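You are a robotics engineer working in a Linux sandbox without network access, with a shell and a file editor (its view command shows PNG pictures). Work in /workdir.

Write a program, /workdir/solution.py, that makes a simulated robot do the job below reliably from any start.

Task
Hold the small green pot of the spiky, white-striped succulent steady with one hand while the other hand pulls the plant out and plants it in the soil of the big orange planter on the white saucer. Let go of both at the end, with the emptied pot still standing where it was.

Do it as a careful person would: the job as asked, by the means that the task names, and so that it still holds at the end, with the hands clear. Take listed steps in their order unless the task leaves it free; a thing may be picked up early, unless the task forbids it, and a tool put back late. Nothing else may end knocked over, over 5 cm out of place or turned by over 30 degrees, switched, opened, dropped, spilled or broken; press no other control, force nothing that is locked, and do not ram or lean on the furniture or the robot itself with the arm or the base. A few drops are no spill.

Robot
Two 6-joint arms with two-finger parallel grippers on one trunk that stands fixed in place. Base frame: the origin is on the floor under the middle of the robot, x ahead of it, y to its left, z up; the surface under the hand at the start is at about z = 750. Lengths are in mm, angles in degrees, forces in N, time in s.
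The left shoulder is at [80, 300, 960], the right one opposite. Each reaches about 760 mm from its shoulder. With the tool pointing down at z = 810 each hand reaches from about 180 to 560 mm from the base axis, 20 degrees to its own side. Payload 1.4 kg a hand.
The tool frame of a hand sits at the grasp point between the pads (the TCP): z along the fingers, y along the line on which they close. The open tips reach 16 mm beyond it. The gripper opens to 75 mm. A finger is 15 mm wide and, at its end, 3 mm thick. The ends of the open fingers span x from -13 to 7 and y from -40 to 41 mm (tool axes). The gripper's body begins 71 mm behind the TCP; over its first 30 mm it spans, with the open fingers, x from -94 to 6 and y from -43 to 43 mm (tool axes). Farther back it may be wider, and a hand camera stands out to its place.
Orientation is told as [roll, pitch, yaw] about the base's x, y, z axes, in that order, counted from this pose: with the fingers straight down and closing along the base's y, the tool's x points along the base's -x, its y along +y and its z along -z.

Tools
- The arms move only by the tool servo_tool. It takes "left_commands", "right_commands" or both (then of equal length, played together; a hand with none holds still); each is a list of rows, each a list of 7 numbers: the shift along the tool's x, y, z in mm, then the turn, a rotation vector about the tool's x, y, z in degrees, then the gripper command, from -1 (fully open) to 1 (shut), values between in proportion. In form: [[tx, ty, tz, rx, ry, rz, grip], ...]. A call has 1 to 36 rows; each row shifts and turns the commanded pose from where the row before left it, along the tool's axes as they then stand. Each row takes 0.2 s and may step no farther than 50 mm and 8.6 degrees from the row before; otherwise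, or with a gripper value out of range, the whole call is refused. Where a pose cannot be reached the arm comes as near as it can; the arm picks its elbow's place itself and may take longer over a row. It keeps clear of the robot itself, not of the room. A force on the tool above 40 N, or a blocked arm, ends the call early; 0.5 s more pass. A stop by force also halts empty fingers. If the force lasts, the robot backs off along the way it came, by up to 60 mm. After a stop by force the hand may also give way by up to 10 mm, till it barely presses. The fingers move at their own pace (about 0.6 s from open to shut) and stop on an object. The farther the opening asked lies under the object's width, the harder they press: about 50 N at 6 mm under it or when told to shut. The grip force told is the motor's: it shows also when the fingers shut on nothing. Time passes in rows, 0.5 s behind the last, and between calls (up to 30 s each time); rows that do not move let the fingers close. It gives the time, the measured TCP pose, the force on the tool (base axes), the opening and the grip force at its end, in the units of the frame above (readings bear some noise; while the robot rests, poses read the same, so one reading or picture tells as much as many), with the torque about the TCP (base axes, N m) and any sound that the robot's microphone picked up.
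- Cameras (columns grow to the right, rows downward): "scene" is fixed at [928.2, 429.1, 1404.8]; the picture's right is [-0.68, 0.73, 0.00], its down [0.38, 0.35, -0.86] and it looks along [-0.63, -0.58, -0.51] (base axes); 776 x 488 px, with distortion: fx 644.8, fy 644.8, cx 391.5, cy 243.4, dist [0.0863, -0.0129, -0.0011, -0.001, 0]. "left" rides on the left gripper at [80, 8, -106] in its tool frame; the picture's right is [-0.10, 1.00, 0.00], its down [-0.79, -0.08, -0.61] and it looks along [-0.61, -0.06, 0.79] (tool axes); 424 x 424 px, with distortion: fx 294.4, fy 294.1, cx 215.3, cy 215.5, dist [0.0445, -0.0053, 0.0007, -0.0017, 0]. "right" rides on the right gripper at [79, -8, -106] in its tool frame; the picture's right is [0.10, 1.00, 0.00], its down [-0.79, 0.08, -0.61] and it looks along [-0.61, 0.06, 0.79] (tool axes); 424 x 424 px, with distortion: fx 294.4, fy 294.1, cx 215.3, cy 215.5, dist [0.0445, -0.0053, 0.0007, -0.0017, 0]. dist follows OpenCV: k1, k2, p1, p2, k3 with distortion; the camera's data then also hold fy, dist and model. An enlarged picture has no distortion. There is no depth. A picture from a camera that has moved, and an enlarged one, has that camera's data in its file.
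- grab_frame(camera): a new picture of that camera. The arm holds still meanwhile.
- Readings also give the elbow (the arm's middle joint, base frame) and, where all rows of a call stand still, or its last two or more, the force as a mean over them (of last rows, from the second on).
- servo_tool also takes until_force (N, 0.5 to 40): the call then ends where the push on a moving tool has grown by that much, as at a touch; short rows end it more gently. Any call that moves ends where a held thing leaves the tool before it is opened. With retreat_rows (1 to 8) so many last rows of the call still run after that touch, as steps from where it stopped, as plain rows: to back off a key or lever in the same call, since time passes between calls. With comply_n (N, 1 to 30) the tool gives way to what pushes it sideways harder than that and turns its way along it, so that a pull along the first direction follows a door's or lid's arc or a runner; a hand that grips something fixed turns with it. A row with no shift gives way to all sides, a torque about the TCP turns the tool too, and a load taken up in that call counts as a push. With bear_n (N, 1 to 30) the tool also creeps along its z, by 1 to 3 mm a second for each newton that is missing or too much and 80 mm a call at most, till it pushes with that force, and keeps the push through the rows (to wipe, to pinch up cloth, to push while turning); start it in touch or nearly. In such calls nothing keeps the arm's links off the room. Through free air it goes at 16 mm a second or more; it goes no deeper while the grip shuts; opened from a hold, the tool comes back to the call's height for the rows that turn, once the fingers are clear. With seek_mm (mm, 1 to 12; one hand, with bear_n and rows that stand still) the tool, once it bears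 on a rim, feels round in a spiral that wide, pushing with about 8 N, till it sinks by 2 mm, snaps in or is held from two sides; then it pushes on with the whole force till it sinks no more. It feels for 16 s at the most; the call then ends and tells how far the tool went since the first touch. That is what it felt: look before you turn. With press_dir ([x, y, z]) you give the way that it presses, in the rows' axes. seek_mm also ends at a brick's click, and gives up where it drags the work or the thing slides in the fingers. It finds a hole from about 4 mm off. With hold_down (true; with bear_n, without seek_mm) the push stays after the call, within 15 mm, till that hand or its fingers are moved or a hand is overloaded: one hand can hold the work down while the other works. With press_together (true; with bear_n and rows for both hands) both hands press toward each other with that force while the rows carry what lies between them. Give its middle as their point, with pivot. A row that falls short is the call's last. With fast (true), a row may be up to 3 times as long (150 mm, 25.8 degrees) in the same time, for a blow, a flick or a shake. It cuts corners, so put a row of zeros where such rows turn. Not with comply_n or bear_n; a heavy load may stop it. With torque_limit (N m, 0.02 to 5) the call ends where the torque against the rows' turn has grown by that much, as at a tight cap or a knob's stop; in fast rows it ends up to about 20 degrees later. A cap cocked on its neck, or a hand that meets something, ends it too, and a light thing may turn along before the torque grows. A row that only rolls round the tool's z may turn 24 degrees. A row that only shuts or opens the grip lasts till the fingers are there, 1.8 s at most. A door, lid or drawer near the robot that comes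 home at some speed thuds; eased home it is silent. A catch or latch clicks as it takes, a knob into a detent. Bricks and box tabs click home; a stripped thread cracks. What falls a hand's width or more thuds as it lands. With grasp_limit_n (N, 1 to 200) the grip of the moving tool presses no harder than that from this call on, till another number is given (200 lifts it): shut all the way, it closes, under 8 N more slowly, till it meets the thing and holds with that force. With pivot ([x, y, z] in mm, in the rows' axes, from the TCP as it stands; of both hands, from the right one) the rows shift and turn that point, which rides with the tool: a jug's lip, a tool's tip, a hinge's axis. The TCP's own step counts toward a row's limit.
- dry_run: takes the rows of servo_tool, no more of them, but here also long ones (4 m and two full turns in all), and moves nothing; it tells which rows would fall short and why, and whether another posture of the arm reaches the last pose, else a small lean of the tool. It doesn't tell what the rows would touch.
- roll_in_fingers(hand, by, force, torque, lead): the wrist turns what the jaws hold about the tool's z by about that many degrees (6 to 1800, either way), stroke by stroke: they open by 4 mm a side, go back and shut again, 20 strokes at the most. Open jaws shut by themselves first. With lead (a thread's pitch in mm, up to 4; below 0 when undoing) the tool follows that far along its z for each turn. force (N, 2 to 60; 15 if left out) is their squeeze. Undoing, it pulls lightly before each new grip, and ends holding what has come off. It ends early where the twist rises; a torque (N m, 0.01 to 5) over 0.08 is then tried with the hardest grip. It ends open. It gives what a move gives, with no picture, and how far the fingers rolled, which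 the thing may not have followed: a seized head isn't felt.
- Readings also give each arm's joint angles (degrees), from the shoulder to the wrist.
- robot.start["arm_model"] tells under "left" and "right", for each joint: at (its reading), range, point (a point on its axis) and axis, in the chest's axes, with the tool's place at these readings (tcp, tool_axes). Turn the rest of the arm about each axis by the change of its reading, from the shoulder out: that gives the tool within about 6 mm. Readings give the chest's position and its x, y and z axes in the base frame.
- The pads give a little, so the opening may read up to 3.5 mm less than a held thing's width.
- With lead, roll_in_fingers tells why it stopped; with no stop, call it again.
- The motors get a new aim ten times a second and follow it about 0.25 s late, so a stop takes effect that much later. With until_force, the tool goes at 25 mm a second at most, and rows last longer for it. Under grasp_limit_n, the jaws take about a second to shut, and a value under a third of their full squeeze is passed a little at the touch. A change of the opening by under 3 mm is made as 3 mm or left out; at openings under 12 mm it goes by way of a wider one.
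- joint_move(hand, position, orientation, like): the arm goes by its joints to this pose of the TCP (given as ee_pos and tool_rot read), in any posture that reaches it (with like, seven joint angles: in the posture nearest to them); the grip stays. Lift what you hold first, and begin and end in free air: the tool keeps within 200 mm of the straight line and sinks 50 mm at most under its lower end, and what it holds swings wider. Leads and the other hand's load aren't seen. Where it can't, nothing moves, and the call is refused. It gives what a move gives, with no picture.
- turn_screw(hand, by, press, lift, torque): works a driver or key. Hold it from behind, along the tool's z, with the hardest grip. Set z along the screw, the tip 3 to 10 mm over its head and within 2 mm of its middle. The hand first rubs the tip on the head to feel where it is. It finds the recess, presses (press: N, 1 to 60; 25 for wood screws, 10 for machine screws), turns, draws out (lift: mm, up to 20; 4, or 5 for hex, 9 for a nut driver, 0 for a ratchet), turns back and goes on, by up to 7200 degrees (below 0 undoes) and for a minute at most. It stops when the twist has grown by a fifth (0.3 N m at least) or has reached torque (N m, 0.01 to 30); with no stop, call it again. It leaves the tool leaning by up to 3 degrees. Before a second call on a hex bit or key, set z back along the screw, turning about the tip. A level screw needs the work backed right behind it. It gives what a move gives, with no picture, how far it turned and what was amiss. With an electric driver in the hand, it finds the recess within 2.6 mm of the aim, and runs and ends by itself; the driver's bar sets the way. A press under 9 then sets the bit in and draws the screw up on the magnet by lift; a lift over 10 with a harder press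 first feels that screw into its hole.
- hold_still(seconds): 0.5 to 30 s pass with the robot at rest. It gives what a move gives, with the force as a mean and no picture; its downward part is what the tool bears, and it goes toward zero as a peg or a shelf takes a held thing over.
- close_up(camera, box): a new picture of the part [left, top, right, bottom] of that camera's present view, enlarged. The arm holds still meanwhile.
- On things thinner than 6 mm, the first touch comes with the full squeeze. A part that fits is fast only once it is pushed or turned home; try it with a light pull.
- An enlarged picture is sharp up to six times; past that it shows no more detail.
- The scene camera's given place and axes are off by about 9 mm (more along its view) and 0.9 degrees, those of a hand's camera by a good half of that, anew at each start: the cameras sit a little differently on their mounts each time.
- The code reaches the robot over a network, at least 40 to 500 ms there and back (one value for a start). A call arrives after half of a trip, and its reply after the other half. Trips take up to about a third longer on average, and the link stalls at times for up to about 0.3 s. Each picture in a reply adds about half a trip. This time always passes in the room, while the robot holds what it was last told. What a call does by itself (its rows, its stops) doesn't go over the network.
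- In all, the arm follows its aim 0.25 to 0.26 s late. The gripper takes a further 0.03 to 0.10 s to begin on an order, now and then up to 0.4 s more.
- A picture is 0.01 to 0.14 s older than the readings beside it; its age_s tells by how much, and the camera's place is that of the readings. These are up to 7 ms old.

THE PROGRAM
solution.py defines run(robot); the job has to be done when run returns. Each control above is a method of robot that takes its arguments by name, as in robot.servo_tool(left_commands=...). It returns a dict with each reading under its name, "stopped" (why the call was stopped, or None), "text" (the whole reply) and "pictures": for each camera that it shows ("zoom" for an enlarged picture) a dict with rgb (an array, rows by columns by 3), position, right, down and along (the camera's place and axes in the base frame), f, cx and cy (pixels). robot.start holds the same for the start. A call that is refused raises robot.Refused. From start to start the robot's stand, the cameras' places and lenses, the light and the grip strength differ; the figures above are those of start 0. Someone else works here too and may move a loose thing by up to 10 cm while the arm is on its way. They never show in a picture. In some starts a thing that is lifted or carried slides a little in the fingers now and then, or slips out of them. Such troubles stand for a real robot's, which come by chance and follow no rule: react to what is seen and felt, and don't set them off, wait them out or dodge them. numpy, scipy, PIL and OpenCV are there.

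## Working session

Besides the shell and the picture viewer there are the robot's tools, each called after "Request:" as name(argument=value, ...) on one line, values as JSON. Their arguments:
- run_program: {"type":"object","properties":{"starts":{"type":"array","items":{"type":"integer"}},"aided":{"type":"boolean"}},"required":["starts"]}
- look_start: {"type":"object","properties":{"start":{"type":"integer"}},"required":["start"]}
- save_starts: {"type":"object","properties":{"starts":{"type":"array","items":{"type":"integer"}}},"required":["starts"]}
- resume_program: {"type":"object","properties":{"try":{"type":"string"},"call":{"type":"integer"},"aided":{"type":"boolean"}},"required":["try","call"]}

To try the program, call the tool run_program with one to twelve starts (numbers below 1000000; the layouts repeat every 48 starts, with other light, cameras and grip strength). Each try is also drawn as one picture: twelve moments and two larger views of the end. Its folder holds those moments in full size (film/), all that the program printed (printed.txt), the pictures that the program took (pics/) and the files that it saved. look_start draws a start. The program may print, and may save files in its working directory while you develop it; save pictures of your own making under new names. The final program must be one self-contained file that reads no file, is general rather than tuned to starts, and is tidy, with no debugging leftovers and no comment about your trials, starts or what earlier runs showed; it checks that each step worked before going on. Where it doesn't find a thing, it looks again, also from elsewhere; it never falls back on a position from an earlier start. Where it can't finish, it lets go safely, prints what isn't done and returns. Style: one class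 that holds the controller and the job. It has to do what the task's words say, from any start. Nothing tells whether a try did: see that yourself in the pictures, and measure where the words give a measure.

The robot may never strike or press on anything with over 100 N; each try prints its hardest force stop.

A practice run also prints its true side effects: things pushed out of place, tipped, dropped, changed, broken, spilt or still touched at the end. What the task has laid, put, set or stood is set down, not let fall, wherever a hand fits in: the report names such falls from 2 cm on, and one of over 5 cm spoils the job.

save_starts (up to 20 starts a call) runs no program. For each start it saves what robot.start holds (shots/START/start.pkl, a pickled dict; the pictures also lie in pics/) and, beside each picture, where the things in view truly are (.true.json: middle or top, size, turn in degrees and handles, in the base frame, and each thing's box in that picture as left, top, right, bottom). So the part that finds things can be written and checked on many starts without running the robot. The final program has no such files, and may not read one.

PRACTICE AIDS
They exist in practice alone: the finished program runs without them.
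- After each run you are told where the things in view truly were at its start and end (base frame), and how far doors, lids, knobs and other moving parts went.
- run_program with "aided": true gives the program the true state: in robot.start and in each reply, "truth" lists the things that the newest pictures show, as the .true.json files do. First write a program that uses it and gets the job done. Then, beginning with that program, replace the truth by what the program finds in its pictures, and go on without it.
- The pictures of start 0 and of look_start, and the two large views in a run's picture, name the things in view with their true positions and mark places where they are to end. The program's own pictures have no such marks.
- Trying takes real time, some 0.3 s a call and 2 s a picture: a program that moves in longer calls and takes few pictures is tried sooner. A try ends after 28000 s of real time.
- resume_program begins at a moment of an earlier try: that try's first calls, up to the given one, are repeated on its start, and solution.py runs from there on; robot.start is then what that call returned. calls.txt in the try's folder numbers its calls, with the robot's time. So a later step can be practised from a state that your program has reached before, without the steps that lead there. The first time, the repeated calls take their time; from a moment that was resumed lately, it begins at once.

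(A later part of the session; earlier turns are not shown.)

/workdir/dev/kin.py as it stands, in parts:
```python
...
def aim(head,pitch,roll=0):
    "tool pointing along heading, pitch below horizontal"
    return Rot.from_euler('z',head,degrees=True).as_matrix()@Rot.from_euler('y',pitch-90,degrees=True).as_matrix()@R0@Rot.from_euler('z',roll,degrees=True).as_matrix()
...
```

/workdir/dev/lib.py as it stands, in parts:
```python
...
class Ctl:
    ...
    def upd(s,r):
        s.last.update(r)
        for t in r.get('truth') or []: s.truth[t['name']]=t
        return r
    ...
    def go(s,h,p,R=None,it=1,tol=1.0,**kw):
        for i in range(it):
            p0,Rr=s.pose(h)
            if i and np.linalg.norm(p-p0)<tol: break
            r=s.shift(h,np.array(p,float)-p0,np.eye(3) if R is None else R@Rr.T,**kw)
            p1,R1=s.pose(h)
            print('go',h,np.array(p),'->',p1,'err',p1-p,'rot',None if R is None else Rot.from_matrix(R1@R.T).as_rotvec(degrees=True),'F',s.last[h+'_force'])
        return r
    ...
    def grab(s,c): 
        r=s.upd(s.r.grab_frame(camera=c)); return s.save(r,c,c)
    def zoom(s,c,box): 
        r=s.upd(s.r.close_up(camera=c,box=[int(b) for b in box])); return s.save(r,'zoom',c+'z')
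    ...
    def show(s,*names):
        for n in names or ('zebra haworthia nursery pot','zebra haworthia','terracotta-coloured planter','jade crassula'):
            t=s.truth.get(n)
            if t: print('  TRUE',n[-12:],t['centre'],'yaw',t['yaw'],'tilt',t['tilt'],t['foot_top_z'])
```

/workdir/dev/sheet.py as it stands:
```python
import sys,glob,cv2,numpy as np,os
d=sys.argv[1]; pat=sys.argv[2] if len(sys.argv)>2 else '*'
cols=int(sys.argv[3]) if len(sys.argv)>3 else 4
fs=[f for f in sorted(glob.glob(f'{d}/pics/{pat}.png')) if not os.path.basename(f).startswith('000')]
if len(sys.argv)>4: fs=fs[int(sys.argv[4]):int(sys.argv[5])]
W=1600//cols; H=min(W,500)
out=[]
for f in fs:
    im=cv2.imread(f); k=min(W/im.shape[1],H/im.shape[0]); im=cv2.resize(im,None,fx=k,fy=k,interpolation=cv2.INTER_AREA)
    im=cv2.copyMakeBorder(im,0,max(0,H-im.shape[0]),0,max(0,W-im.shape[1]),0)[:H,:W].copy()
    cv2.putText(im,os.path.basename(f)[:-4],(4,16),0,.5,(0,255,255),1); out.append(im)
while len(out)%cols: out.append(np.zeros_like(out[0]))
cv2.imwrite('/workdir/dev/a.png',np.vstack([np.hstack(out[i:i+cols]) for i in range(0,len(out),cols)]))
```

View /workdir/dev/a.png

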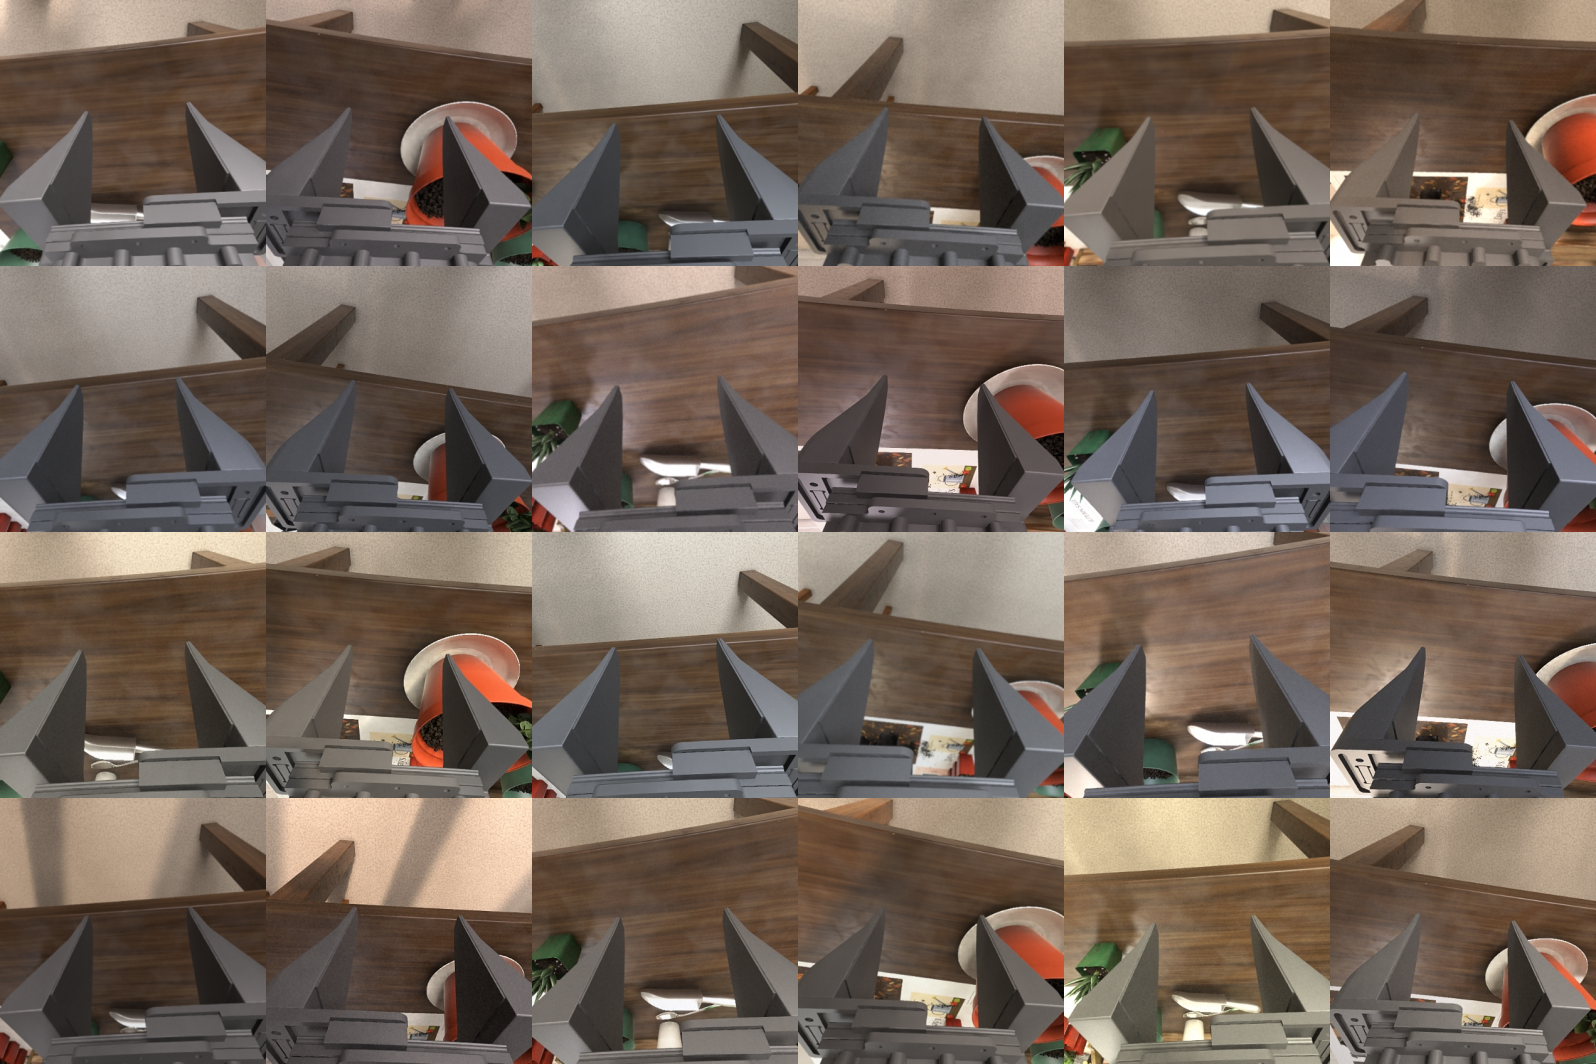

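```bash
cd /workdir; cat >> dev/lib.py <<'E'

def around(pic,P,half,size=424):
    v=np.array(P)-pic['position']; z=v@pic['along']
    u=pic['cx']+pic['f']*(v@pic['right'])/z; w=pic['cy']+pic['f']*(v@pic['down'])/z; k=min(half*pic['f']/z,size/2)
    u=np.clip(u,k,size-k); w=np.clip(w,k,size-k)
    return [u-k,w-k,u+k,w+k]
def hd(h): return np.array([np.cos(np.radians(h)),np.sin(np.radians(h)),0])
E
cat > solution.py <<'E'
import sys; sys.path.insert(0,'/workdir/dev')
from lib import *
def run(robot):
    c=Ctl(robot)
    pot=np.array(c.truth['zebra haworthia nursery pot']['centre']); pot[2]=750
    for h in ('left','right'):
        c.zoom(h,[95,70,335,310])
    c.upd(robot.servo_tool(left_commands=[[0,0,0,0,0,0,0.3]],right_commands=[[0,0,0,0,0,0,0.3]]))
    for h in ('left','right'):
        c.zoom(h,[95,70,335,310])
    hl=-88 if pot[0]<580 else -78
    RL=aim(hl,32); g=pot+[0,0,42]-12*hd(hl)
    c.go('left',g-RL[:,2]*110,RL,it=1); p=c.grab('left'); c.zoom('left',around(p,pot+[0,0,45],75))
    c.go('left',g-RL[:,2]*50,RL,it=1); p=c.grab('left'); c.zoom('left',around(p,pot+[0,0,45],75))
    h0=np.degrees(np.arctan2(pot[1]+300,pot[0]-60)); RR=aim(h0,27)
    c.go('right',[400,-300,1020],aim(0,65)); c.grab('right')
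    gr=pot+[0,0,72]
    c.go('right',gr+[0,0,110]-hd(h0)*170,aim(h0,50)); c.grab('right')
    c.go('right',gr-hd(h0)*110+[0,0,10],RR,it=1); p=c.grab('right'); c.zoom('right',around(p,pot+[0,0,45],75))
    c.go('right',gr-hd(h0)*60+[0,0,5],RR,it=1); p=c.grab('right'); c.zoom('right',around(p,pot+[0,0,45],75))
    c.show()
E
```

```text
(no output)
```

Request:
run_program(starts=[0,1,2,3,4,5,7,9], aided=true)

```text
start 0: the program ran to its end; ended at 18 s after 21 calls; force stops 0; side effects: none; picture: runs/007_start0/film.png
truly, at the start (base frame, mm): zebra haworthia nursery pot middle [510.0, 50.0, 779.0], turned -90.0 degrees; zebra haworthia middle [510.0, 48.0, 806.0], turned -90.0 degrees; terracotta-coloured planter middle [515.0, -199.0, 815.0], turned -90.0 degrees; jade crassula middle [472.0, -151.0, 841.0], turned -90.0 degrees; white saucer middle [510.0, -200.0, 761.0], turned -90.0 degrees; metal scoop middle [695.0, 250.0, 771.0], turned 82.0 degrees; dusty empty nursery pot middle [734.0, -458.0, 773.0], turned -82.0 degrees; watering jug middle [735.0, 535.0, 822.0], turned 110.0 degrees; green echeveria middle [805.0, -231.0, 801.0], turned -89.0 degrees; green echeveria nursery pot middle [809.0, -229.0, 779.0], turned -89.0 degrees
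truly, at the end (base frame, mm): zebra haworthia nursery pot middle [510.0, 50.0, 779.0], turned -90.0 degrees; zebra haworthia middle [510.0, 48.0, 806.0], turned -90.0 degrees; jade crassula middle [472.0, -151.0, 841.0], turned -90.0 degrees; terracotta-coloured planter middle [515.0, -199.0, 815.0], turned -90.0 degrees; white saucer middle [510.0, -200.0, 761.0], turned -90.0 degrees; metal scoop middle [695.0, 250.0, 771.0], turned 82.0 degrees; potting mix tub middle [775.0, 35.0, 785.0], turned -90.0 degrees; spoon middle [772.0, 250.0, 759.0], turned -84.0 degrees; gravel cup middle [865.0, 180.0, 793.0], turned -90.0 degrees; green echeveria middle [805.0, -231.0, 801.0], turned -89.0 degrees; plant mister trigger middle [865.0, 311.0, 930.0], turned to -0.0 degrees (shut 0.0, open 20.0); green echeveria nursery pot middle [809.0, -229.0, 779.0], turned -89.0 degrees; plant mister middle [875.0, 340.0, 862.0], turned 70.0 degrees
truly, parts that move: plant mister trigger turns from 0 (shut) to 20 (open) degrees: -0 at the start, -0 to -0 on the way, -0 at the end
go left [506.3 155.2 850.3] -> [507.2 156.8 852. ] err [0.9 1.6 1.7] rot [ 0.4 -0.3  0.7] F [-1.7, 0.5, 0.7]
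go left [508.1 104.4 818.5] -> [510.2 103.  824.5] err [ 2.1 -1.4  6. ] rot [-0.8 -0.7 -0.8] F [-0.8, 0.9, 2.7]
go right [ 400 -300 1020] -> [ 399.  -300.9 1015.9] err [-1.  -0.9 -4.1] rot [0.1 0.9 0.1] F [1.5, -0.4, -1.4]
go right [375.8 -54.4 932. ] -> [379.7 -54.7 939.3] err [ 3.9 -0.3  7.3] rot [ 0.5 -1.1 -0.5] F [-3.0, -3.4, 0.9]
go right [423.2 -17.5 832. ] -> [424.2 -17.8 831.3] err [ 1.  -0.3 -0.7] rot [-0.3  0.  -0.3] F [1.2, -0.2, 3.0]
go right [462.6  13.2 827. ] -> [460.9  12.5 826.3] err [-1.7 -0.7 -0.7] rot [-0.  -0.3 -0. ] F [-5.3, -4.4, 2.8]
  TRUE  nursery pot [510.0, 50.0, 779.0] yaw -90.0 tilt 0 [750.0, 808.0]
  TRUE ra haworthia [510.0, 48.0, 806.0] yaw -90.0 tilt 0 [753.0, 859.0]
  TRUE ured planter [515.0, -199.0, 815.0] yaw -90.0 tilt 0 [754.0, 875.0]
  TRUE ade crassula [472.0, -151.0, 841.0] yaw -90.0 tilt 0 [757.0, 925.0]

start 1: the program ran to its end; ended at 16 s after 21 calls; force stops 0; side effects: none; picture: runs/007_start1/film.png
truly, at the start (base frame, mm): zebra haworthia nursery pot middle [610.0, 150.0, 779.0], turned -90.0 degrees; zebra haworthia middle [610.0, 148.0, 806.0], turned -90.0 degrees; terracotta-coloured planter middle [615.0, -99.0, 815.0], turned -90.0 degrees; jade crassula middle [572.0, -51.0, 841.0], turned -90.0 degrees; white saucer middle [610.0, -100.0, 761.0], turned -90.0 degrees; metal scoop middle [795.0, 350.0, 771.0], turned 82.0 degrees
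truly, at the end (base frame, mm): zebra haworthia nursery pot middle [610.0, 150.0, 779.0], turned -90.0 degrees; zebra haworthia middle [610.0, 148.0, 806.0], turned -90.0 degrees; jade crassula middle [572.0, -51.0, 841.0], turned -90.0 degrees; terracotta-coloured planter middle [615.0, -99.0, 815.0], turned -90.0 degrees; white saucer middle [610.0, -100.0, 761.0], turned -90.0 degrees; metal scoop middle [795.0, 350.0, 771.0], turned 82.0 degrees; potting mix tub middle [875.0, 135.0, 785.0], turned -90.0 degrees; spoon middle [872.0, 350.0, 759.0], turned -84.0 degrees; gravel cup middle [965.0, 280.0, 793.0], turned -90.0 degrees; green echeveria middle [905.0, -131.0, 801.0], turned -89.0 degrees; green echeveria nursery pot middle [909.0, -129.0, 779.0], turned -89.0 degrees; plant mister trigger middle [965.0, 411.0, 930.0], turned to -0.0 degrees (shut 0.0, open 20.0)
truly, parts that move: plant mister trigger turns from 0 (shut) to 20 (open) degrees: -0 at the start, -0 to -0 on the way, -0 at the end
go left [588.1 253.  850.3] -> [586.5 252.4 850.1] err [-1.6 -0.6 -0.2] rot [ 0.5 -0.1 -0.1] F [7.8, 1.7, -1.8]
go left [598.7 203.2 818.5] -> [599.2 203.3 826.9] err [0.5 0.1 8.4] rot [-0.4 -0.9 -0.1] F [-7.5, -0.1, 1.8]
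go right [ 400 -300 1020] -> [ 398.  -300.  1018.4] err [-2.   0.  -1.6] rot [-0.2  0.7 -0.2] F [5.6, -1.1, 2.9]
go right [478.4  42.3 932. ] -> [479.8  39.8 936.9] err [ 1.4 -2.5  4.9] rot [-0.2 -0.6 -0.6] F [-7.8, -6.8, -1.7]
go right [524.9  80.3 832. ] -> [527.4  86.6 839.5] err [2.5 6.3 7.5] rot [ 0.6 -0.4  0.6] F [0.0, -0.2, 3.9]
go right [563.6 112.  827. ] -> [560.5 111.  826.3] err [-3.1 -1.  -0.7] rot [ 0.4 -0.2  0.4] F [-8.2, -6.4, 2.3]
  TRUE  nursery pot [610.0, 150.0, 779.0] yaw -90.0 tilt 0 [750.0, 808.0]
  TRUE ra haworthia [610.0, 148.0, 806.0] yaw -90.0 tilt 0 [753.0, 859.0]
  TRUE ured planter [615.0, -99.0, 815.0] yaw -90.0 tilt 0 [754.0, 875.0]
  TRUE ade crassula [572.0, -51.0, 841.0] yaw -90.0 tilt 0 [757.0, 925.0]

start 2: the program ran to its end; ended at 16 s after 21 calls; force stops 0; side effects: none; picture: runs/007_start2/film.png
truly, at the start (base frame, mm): zebra haworthia nursery pot middle [510.0, 150.0, 779.0], turned -90.0 degrees; zebra haworthia middle [510.0, 148.0, 806.0], turned -90.0 degrees; terracotta-coloured planter middle [515.0, -99.0, 815.0], turned -90.0 degrees; white saucer middle [510.0, -100.0, 761.0], turned -90.0 degrees; jade crassula middle [472.0, -51.0, 841.0], turned -90.0 degrees; metal scoop middle [695.0, 350.0, 771.0], turned 82.0 degrees; dusty empty nursery pot middle [734.0, -358.0, 773.0], turned -82.0 degrees; spoon middle [772.0, 350.0, 759.0], turned -84.0 degrees; potting mix tub middle [775.0, 135.0, 785.0], turned -90.0 degrees
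truly, at the end (base frame, mm): zebra haworthia nursery pot middle [510.0, 150.0, 779.0], turned -90.0 degrees; zebra haworthia middle [510.0, 148.0, 806.0], turned -90.0 degrees; jade crassula middle [472.0, -51.0, 841.0], turned -90.0 degrees; terracotta-coloured planter middle [515.0, -99.0, 815.0], turned -90.0 degrees; white saucer middle [510.0, -100.0, 761.0], turned -90.0 degrees; metal scoop middle [695.0, 350.0, 771.0], turned 82.0 degrees; potting mix tub middle [775.0, 135.0, 785.0], turned -90.0 degrees; spoon middle [772.0, 350.0, 759.0], turned -84.0 degrees; gravel cup middle [865.0, 280.0, 793.0], turned -90.0 degrees; plant mister trigger middle [865.0, 411.0, 930.0], turned to -0.0 degrees (shut 0.0, open 20.0); green echeveria middle [805.0, -131.0, 801.0], turned -89.0 degrees; green echeveria nursery pot middle [809.0, -129.0, 779.0], turned -89.0 degrees; plant mister middle [875.0, 440.0, 862.0], turned 70.0 degrees
truly, parts that move: plant mister trigger turns from 0 (shut) to 20 (open) degrees: -0 at the start, -0 to -0 on the way, -0 at the end
go left [506.3 255.2 850.3] -> [505.5 254.3 852.6] err [-0.8 -0.9  2.3] rot [ 0.6 -0.3 -0.1] F [-9.3, -4.3, 1.4]
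go left [508.1 204.4 818.5] -> [513.7 206.1 822.2] err [5.6 1.7 3.7] rot [-0.1 -0.6  0. ] F [2.5, 1.8, 1.4]
go right [ 400 -300 1020] -> [ 402.1 -300.7 1015.7] err [ 2.1 -0.7 -4.3] rot [0.  0.5 0. ] F [-1.3, -0.4, -3.7]
go right [389.8  29.8 932. ] -> [384.5  26.7 936.3] err [-5.3 -3.1  4.3] rot [-0.3 -0.  -0.2] F [-3.5, -4.2, -1.1]
go right [432.2  72.2 832. ] -> [436.   79.6 838.9] err [3.8 7.4 6.9] rot [ 0.7 -0.7  0.2] F [0.5, 1.8, 2.1]
go right [467.6 107.6 827. ] -> [466.2 105.2 826.1] err [-1.4 -2.4 -0.9] rot [ 0.1 -0.3 -0.1] F [-5.4, -4.6, 2.5]
  TRUE  nursery pot [510.0, 150.0, 779.0] yaw -90.0 tilt 0 [750.0, 808.0]
  TRUE ra haworthia [510.0, 148.0, 806.0] yaw -90.0 tilt 0 [753.0, 859.0]
  TRUE ured planter [515.0, -99.0, 815.0] yaw -90.0 tilt 0 [754.0, 875.0]
  TRUE ade crassula [472.0, -51.0, 841.0] yaw -90.0 tilt 0 [757.0, 925.0]

start 3: the program ran to its end; ended at 17 s after 21 calls; force stops 0; side effects: none; picture: runs/007_start3/film.png
truly, at the start (base frame, mm): zebra haworthia nursery pot middle [610.0, 100.0, 779.0], turned -90.0 degrees; zebra haworthia middle [610.0, 98.0, 806.0], turned -90.0 degrees; jade crassula middle [572.0, -101.0, 841.0], turned -90.0 degrees; terracotta-coloured planter middle [615.0, -149.0, 815.0], turned -90.0 degrees; white saucer middle [610.0, -150.0, 761.0], turned -90.0 degrees; metal scoop middle [795.0, 300.0, 771.0], turned 82.0 degrees
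truly, at the end (base frame, mm): zebra haworthia nursery pot middle [610.0, 100.0, 779.0], turned -90.0 degrees; zebra haworthia middle [610.0, 98.0, 806.0], turned -90.0 degrees; jade crassula middle [572.0, -101.0, 841.0], turned -90.0 degrees; terracotta-coloured planter middle [615.0, -149.0, 815.0], turned -90.0 degrees; white saucer middle [610.0, -150.0, 761.0], turned -90.0 degrees; metal scoop middle [795.0, 300.0, 771.0], turned 82.0 degrees; potting mix tub middle [875.0, 85.0, 785.0], turned -90.0 degrees; spoon middle [872.0, 300.0, 759.0], turned -84.0 degrees; gravel cup middle [965.0, 230.0, 793.0], turned -90.0 degrees; green echeveria middle [905.0, -181.0, 801.0], turned -89.0 degrees; green echeveria nursery pot middle [909.0, -179.0, 779.0], turned -89.0 degrees; plant mister trigger middle [965.0, 361.0, 930.0], turned to -0.0 degrees (shut 0.0, open 20.0); plant mister middle [975.0, 390.0, 862.0], turned 70.0 degrees
truly, parts that move: plant mister trigger turns from 0 (shut) to 20 (open) degrees: -0 at the start, -0 to -0 on the way, -0 at the end
go left [588.1 203.  850.3] -> [587.4 203.  853.4] err [-0.7  0.   3.1] rot [ 0.5 -0.4 -0.1] F [-11.9, -2.7, 0.1]
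go left [598.7 153.2 818.5] -> [600.6 152.6 825.4] err [ 1.9 -0.6  6.9] rot [-0.8 -0.7 -0. ] F [-3.7, 0.5, 1.3]
go right [ 400 -300 1020] -> [ 398.9 -299.4 1014.4] err [-1.1  0.6 -5.6] rot [0.3 1.2 0.3] F [-3.7, 0.2, -4.4]
go right [472.5   0.  932. ] -> [473.6  -4.4 936.9] err [ 1.1 -4.4  4.9] rot [-0.6 -1.  -0.7] F [-6.3, -5.3, -1.3]
go right [521.   35.3 832. ] -> [526.7  38.6 838. ] err [5.7 3.3 6. ] rot [ 0.2 -0.6 -0.1] F [-3.5, -2.2, 2.5]
go right [561.5  64.7 827. ] -> [560.   66.3 828.5] err [-1.5  1.6  1.5] rot [ 0.3 -0.4  0.4] F [-6.7, -5.7, 3.7]
  TRUE  nursery pot [610.0, 100.0, 779.0] yaw -90.0 tilt 0 [750.0, 808.0]
  TRUE ra haworthia [610.0, 98.0, 806.0] yaw -90.0 tilt 0 [753.0, 859.0]
  TRUE ured planter [615.0, -149.0, 815.0] yaw -90.0 tilt 0 [754.0, 875.0]
  TRUE ade crassula [572.0, -101.0, 841.0] yaw -90.0 tilt 0 [757.0, 925.0]

start 4: the program ran to its end; ended at 22 s after 21 calls; force stops 0; side effects: none; picture: runs/007_start4/film.png
truly, at the start (base frame, mm): zebra haworthia nursery pot middle [510.0, 100.0, 779.0], turned -90.0 degrees; zebra haworthia middle [510.0, 98.0, 806.0], turned -90.0 degrees; terracotta-coloured planter middle [515.0, -149.0, 815.0], turned -90.0 degrees; jade crassula middle [472.0, -101.0, 841.0], turned -90.0 degrees; white saucer middle [510.0, -150.0, 761.0], turned -90.0 degrees; metal scoop middle [695.0, 300.0, 771.0], turned 82.0 degrees; dusty empty nursery pot middle [734.0, -408.0, 773.0], turned -82.0 degrees; spoon middle [772.0, 300.0, 759.0], turned -84.0 degrees; empty nursery pot middle [766.0, -495.0, 779.0], turned -63.0 degrees; green echeveria middle [805.0, -181.0, 801.0], turned -89.0 degrees; green echeveria nursery pot middle [809.0, -179.0, 779.0], turned -89.0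 degrees
truly, at the end (base frame, mm): zebra haworthia nursery pot middle [510.0, 100.0, 779.0], turned -90.0 degrees; zebra haworthia middle [510.0, 98.0, 806.0], turned -90.0 degrees; jade crassula middle [472.0, -101.0, 841.0], turned -90.0 degrees; terracotta-coloured planter middle [515.0, -149.0, 815.0], turned -90.0 degrees; white saucer middle [510.0, -150.0, 761.0], turned -90.0 degrees; metal scoop middle [695.0, 300.0, 771.0], turned 82.0 degrees; potting mix tub middle [775.0, 85.0, 785.0], turned -90.0 degrees; spoon middle [772.0, 300.0, 759.0], turned -84.0 degrees; gravel cup middle [865.0, 230.0, 793.0], turned -90.0 degrees; green echeveria middle [805.0, -181.0, 801.0], turned -89.0 degrees; green echeveria nursery pot middle [809.0, -179.0, 779.0], turned -89.0 degrees; plant mister trigger middle [865.0, 361.0, 930.0], turned to -0.0 degrees (shut 0.0, open 20.0); plant mister middle [875.0, 390.0, 862.0], turned 70.0 degrees
truly, parts that move: plant mister trigger turns from 0 (shut) to 20 (open) degrees: -0 at the start, -0 to -0 on the way, -0 at the end
go left [506.3 205.2 850.3] -> [506.7 206.8 852.4] err [0.4 1.6 2.1] rot [0.6 0.1 0.2] F [-6.6, -3.3, 0.8]
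go left [508.1 154.4 818.5] -> [510.1 154.9 820.7] err [2.  0.5 2.2] rot [-0.3 -1.1 -0. ] F [3.3, 0.2, 1.6]
go right [ 400 -300 1020] -> [ 398.9 -299.7 1016.2] err [-1.1  0.3 -3.8] rot [-0.   0.7  0.2] F [-0.2, 0.3, -2.7]
go right [382.9 -12.9 932. ] -> [382.1 -17.8 934. ] err [-0.8 -4.9  2. ] rot [-0.3 -0.1 -0.5] F [-3.2, -3.3, -1.1]
go right [427.8  26.9 832. ] -> [434.6  32.  837.4] err [6.8 5.1 5.4] rot [ 0.8 -0.7 -0.1] F [-2.1, -0.8, 3.8]
go right [465.2  60.1 827. ] -> [464.8  59.4 827.9] err [-0.4 -0.7  0.9] rot [ 0.1 -0.6  0.1] F [-4.2, -3.5, 1.5]
  TRUE  nursery pot [510.0, 100.0, 779.0] yaw -90.0 tilt 0 [750.0, 808.0]
  TRUE ra haworthia [510.0, 98.0, 806.0] yaw -90.0 tilt 0 [753.0, 859.0]
  TRUE ured planter [515.0, -149.0, 815.0] yaw -90.0 tilt 0 [754.0, 875.0]
  TRUE ade crassula [472.0, -101.0, 841.0] yaw -90.0 tilt 0 [757.0, 925.0]

start 5: the program ran to its end; ended at 15 s after 21 calls; force stops 0; side effects: none; picture: runs/007_start5/film.png
truly, at the start (base frame, mm): zebra haworthia nursery pot middle [560.0, 100.0, 779.0], turned -90.0 degrees; zebra haworthia middle [560.0, 98.0, 806.0], turned -90.0 degrees; terracotta-coloured planter middle [565.0, -149.0, 815.0], turned -90.0 degrees; jade crassula middle [522.0, -101.0, 841.0], turned -90.0 degrees; white saucer middle [560.0, -150.0, 761.0], turned -90.0 degrees; metal scoop middle [745.0, 300.0, 771.0], turned 82.0 degrees; spoon middle [822.0, 300.0, 759.0], turned -84.0 degrees
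truly, at the end (base frame, mm): zebra haworthia nursery pot middle [560.0, 100.0, 779.0], turned -90.0 degrees; zebra haworthia middle [560.0, 98.0, 806.0], turned -90.0 degrees; jade crassula middle [522.0, -101.0, 841.0], turned -90.0 degrees; terracotta-coloured planter middle [565.0, -149.0, 815.0], turned -90.0 degrees; white saucer middle [560.0, -150.0, 761.0], turned -90.0 degrees; metal scoop middle [745.0, 300.0, 771.0], turned 82.0 degrees; potting mix tub middle [825.0, 85.0, 785.0], turned -90.0 degrees; spoon middle [822.0, 300.0, 759.0], turned -84.0 degrees; gravel cup middle [915.0, 230.0, 793.0], turned -90.0 degrees; green echeveria middle [855.0, -181.0, 801.0], turned -89.0 degrees; green echeveria nursery pot middle [859.0, -179.0, 779.0], turned -89.0 degrees; plant mister middle [925.0, 390.0, 862.0], turned 70.0 degrees
truly, parts that move: plant mister trigger turns from 0 (shut) to 20 (open) degrees: -0 at the start, -0 to -0 on the way, -0 at the end
go left [556.3 205.2 850.3] -> [554.7 207.1 853.7] err [-1.6  1.9  3.4] rot [ 0.6 -0.4  0.4] F [-12.9, -4.0, -0.3]
go left [558.1 154.4 818.5] -> [563.4 155.3 823.5] err [5.3 0.9 5. ] rot [ 0.  -0.9 -0.1] F [2.0, 0.6, 2.3]
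go right [ 400 -300 1020] -> [ 397.9 -300.5 1014.9] err [-2.1 -0.5 -5.1] rot [-0.1  1.3  0.1] F [-2.4, 1.8, -4.8]
go right [427.3  -6.2 932. ] -> [429.1  -8.8 938.5] err [ 1.8 -2.6  6.5] rot [-0.  -1.2 -0.5] F [-3.1, -2.5, 0.8]
go right [474.1  31.3 832. ] -> [478.6  37.4 837.8] err [4.5 6.1 5.8] rot [ 0.5 -0.5  0.2] F [-1.4, -1.1, 3.5]
go right [513.1  62.5 827. ] -> [511.   61.2 828.1] err [-2.1 -1.3  1.1] rot [0.2 0.  0.1] F [-6.6, -5.2, 2.0]
  TRUE  nursery pot [560.0, 100.0, 779.0] yaw -90.0 tilt 0 [750.0, 808.0]
  TRUE ra haworthia [560.0, 98.0, 806.0] yaw -90.0 tilt 0 [753.0, 859.0]
  TRUE ured planter [565.0, -149.0, 815.0] yaw -90.0 tilt 0 [754.0, 875.0]
  TRUE ade crassula [522.0, -101.0, 841.0] yaw -90.0 tilt 0 [757.0, 925.0]

start 7: the program ran to its end; ended at 16 s after 21 calls; force stops 0; side effects: none; picture: runs/007_start7/film.png
truly, at the start (base frame, mm): zebra haworthia nursery pot middle [610.0, 150.0, 779.0], turned -90.0 degrees; zebra haworthia middle [610.0, 148.0, 806.0], turned -90.0 degrees; terracotta-coloured planter middle [615.0, -99.0, 815.0], turned -90.0 degrees; jade crassula middle [572.0, -51.0, 841.0], turned -90.0 degrees; white saucer middle [610.0, -100.0, 761.0], turned -90.0 degrees; metal scoop middle [795.0, 350.0, 771.0], turned 82.0 degrees
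truly, at the end (base frame, mm): zebra haworthia nursery pot middle [610.0, 150.0, 779.0], turned -90.0 degrees; zebra haworthia middle [610.0, 148.0, 806.0], turned -90.0 degrees; jade crassula middle [572.0, -51.0, 841.0], turned -90.0 degrees; terracotta-coloured planter middle [615.0, -99.0, 815.0], turned -90.0 degrees; metal scoop middle [795.0, 350.0, 771.0], turned 82.0 degrees; white saucer middle [610.0, -100.0, 761.0], turned -90.0 degrees; potting mix tub middle [875.0, 135.0, 785.0], turned -90.0 degrees; spoon middle [872.0, 350.0, 759.0], turned -84.0 degrees; gravel cup middle [965.0, 280.0, 793.0], turned -90.0 degrees; plant mister trigger middle [965.0, 411.0, 930.0], turned to -0.0 degrees (shut 0.0, open 20.0); green echeveria middle [905.0, -131.0, 801.0], turned -89.0 degrees; green echeveria nursery pot middle [909.0, -129.0, 779.0], turned -89.0 degrees; plant mister middle [975.0, 440.0, 862.0], turned 70.0 degrees
truly, parts that move: plant mister trigger turns from 0 (shut) to 20 (open) degrees: -0 at the start, -0 to -0 on the way, -0 at the end
go left [588.1 253.  850.3] -> [589.7 253.2 853.2] err [1.6 0.2 2.9] rot [ 0.6 -0.3  0.1] F [-6.5, -3.3, -0.7]
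go left [598.7 203.2 818.5] -> [598.3 204.6 821.7] err [-0.4  1.4  3.2] rot [-0.4 -0.4 -0.3] F [-3.6, 0.6, 1.5]
go right [ 400 -300 1020] -> [ 401.3 -299.6 1015.7] err [ 1.3  0.4 -4.3] rot [-0.2  0.4  0.1] F [2.3, -0.7, 0.2]
go right [478.4  42.3 932. ] -> [476.3  35.1 938. ] err [-2.1 -7.2  6. ] rot [-0.3  0.1 -0.7] F [-6.0, -4.0, -1.6]
go right [524.9  80.3 832. ] -> [529.7  86.6 840. ] err [4.8 6.3 8. ] rot [ 0.8 -0.9  0.3] F [0.2, 0.6, 2.9]
go right [563.6 112.  827. ] -> [560.9 112.3 825.3] err [-2.7  0.3 -1.7] rot [ 0.2 -0.2  0.1] F [-8.5, -6.7, 3.0]
  TRUE  nursery pot [610.0, 150.0, 779.0] yaw -90.0 tilt 0 [750.0, 808.0]
  TRUE ra haworthia [610.0, 148.0, 806.0] yaw -90.0 tilt 0 [753.0, 859.0]
  TRUE ured planter [615.0, -99.0, 815.0] yaw -90.0 tilt 0 [754.0, 875.0]
  TRUE ade crassula [572.0, -51.0, 841.0] yaw -90.0 tilt 0 [757.0, 925.0]

start 9: the program ran to its end; ended at 19 s after 21 calls; force stops 0; side effects: none; picture: runs/007_start9/film.png
truly, at the start (base frame, mm): zebra haworthia nursery pot middle [610.0, 100.0, 779.0], turned -90.0 degrees; zebra haworthia middle [610.0, 98.0, 806.0], turned -90.0 degrees; jade crassula middle [572.0, -101.0, 841.0], turned -90.0 degrees; terracotta-coloured planter middle [615.0, -149.0, 815.0], turned -90.0 degrees; white saucer middle [610.0, -150.0, 761.0], turned -90.0 degrees; metal scoop middle [795.0, 300.0, 771.0], turned 82.0 degrees
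truly, at the end (base frame, mm): zebra haworthia nursery pot middle [610.0, 100.0, 779.0], turned -90.0 degrees; zebra haworthia middle [610.0, 98.0, 806.0], turned -90.0 degrees; jade crassula middle [572.0, -101.0, 841.0], turned -90.0 degrees; terracotta-coloured planter middle [615.0, -149.0, 815.0], turned -90.0 degrees; white saucer middle [610.0, -150.0, 761.0], turned -90.0 degrees; metal scoop middle [795.0, 300.0, 771.0], turned 82.0 degrees; potting mix tub middle [875.0, 85.0, 785.0], turned -90.0 degrees; spoon middle [872.0, 300.0, 759.0], turned -84.0 degrees; gravel cup middle [965.0, 230.0, 793.0], turned -90.0 degrees; green echeveria middle [905.0, -181.0, 801.0], turned -89.0 degrees; green echeveria nursery pot middle [909.0, -179.0, 779.0], turned -89.0 degrees; plant mister middle [975.0, 390.0, 862.0], turned 70.0 degrees
truly, parts that move: plant mister trigger turns from 0 (shut) to 20 (open) degrees: -0 at the start, -0 to -0 on the way, -0 at the end
go left [588.1 203.  850.3] -> [587.2 201.8 853.8] err [-0.9 -1.2  3.5] rot [ 0.3 -0.1  0. ] F [-13.5, -2.9, 0.8]
go left [598.7 153.2 818.5] -> [600.5 155.4 822.8] err [1.8 2.2 4.3] rot [-0.5 -0.6 -0.3] F [-5.7, 0.1, 1.5]
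go right [ 400 -300 1020] -> [ 397.5 -299.6 1014.2] err [-2.5  0.4 -5.8] rot [-0.   1.1  0.2] F [-2.8, -0.4, -3.4]
go right [472.5   0.  932. ] -> [475.7  -3.9 940.9] err [ 3.2 -3.9  8.9] rot [-0.2 -0.8 -0.8] F [-4.1, -3.1, 1.3]
go right [521.   35.3 832. ] -> [526.3  39.4 839.9] err [5.3 4.1 7.9] rot [ 0.3 -0.8  0.3] F [-0.8, -1.1, 3.0]
go right [561.5  64.7 827. ] -> [559.3  63.8 825.9] err [-2.2 -0.9 -1.1] rot [-0.  -0.3  0.4] F [-6.9, -5.9, 3.5]
  TRUE  nursery pot [610.0, 100.0, 779.0] yaw -90.0 tilt 0 [750.0, 808.0]
  TRUE ra haworthia [610.0, 98.0, 806.0] yaw -90.0 tilt 0 [753.0, 859.0]
  TRUE ured planter [615.0, -149.0, 815.0] yaw -90.0 tilt 0 [754.0, 875.0]
  TRUE ade crassula [572.0, -101.0, 841.0] yaw -90.0 tilt 0 [757.0, 925.0]
```

```bash
cd /workdir; ls runs/007_start0/*.pkl | xargs -n1 basename | tr '\n' ' '; python3 dev/sheet.py runs/007_start3 '*' 5
```

```text
00_leftz.pkl 01_rightz.pkl 02_leftz.pkl 03_rightz.pkl 04_left.pkl 05_leftz.pkl 06_left.pkl 07_leftz.pkl 08_right.pkl 09_right.pkl 10_right.pkl 11_rightz.pkl 12_right.pkl 13_rightz.pkl 
```

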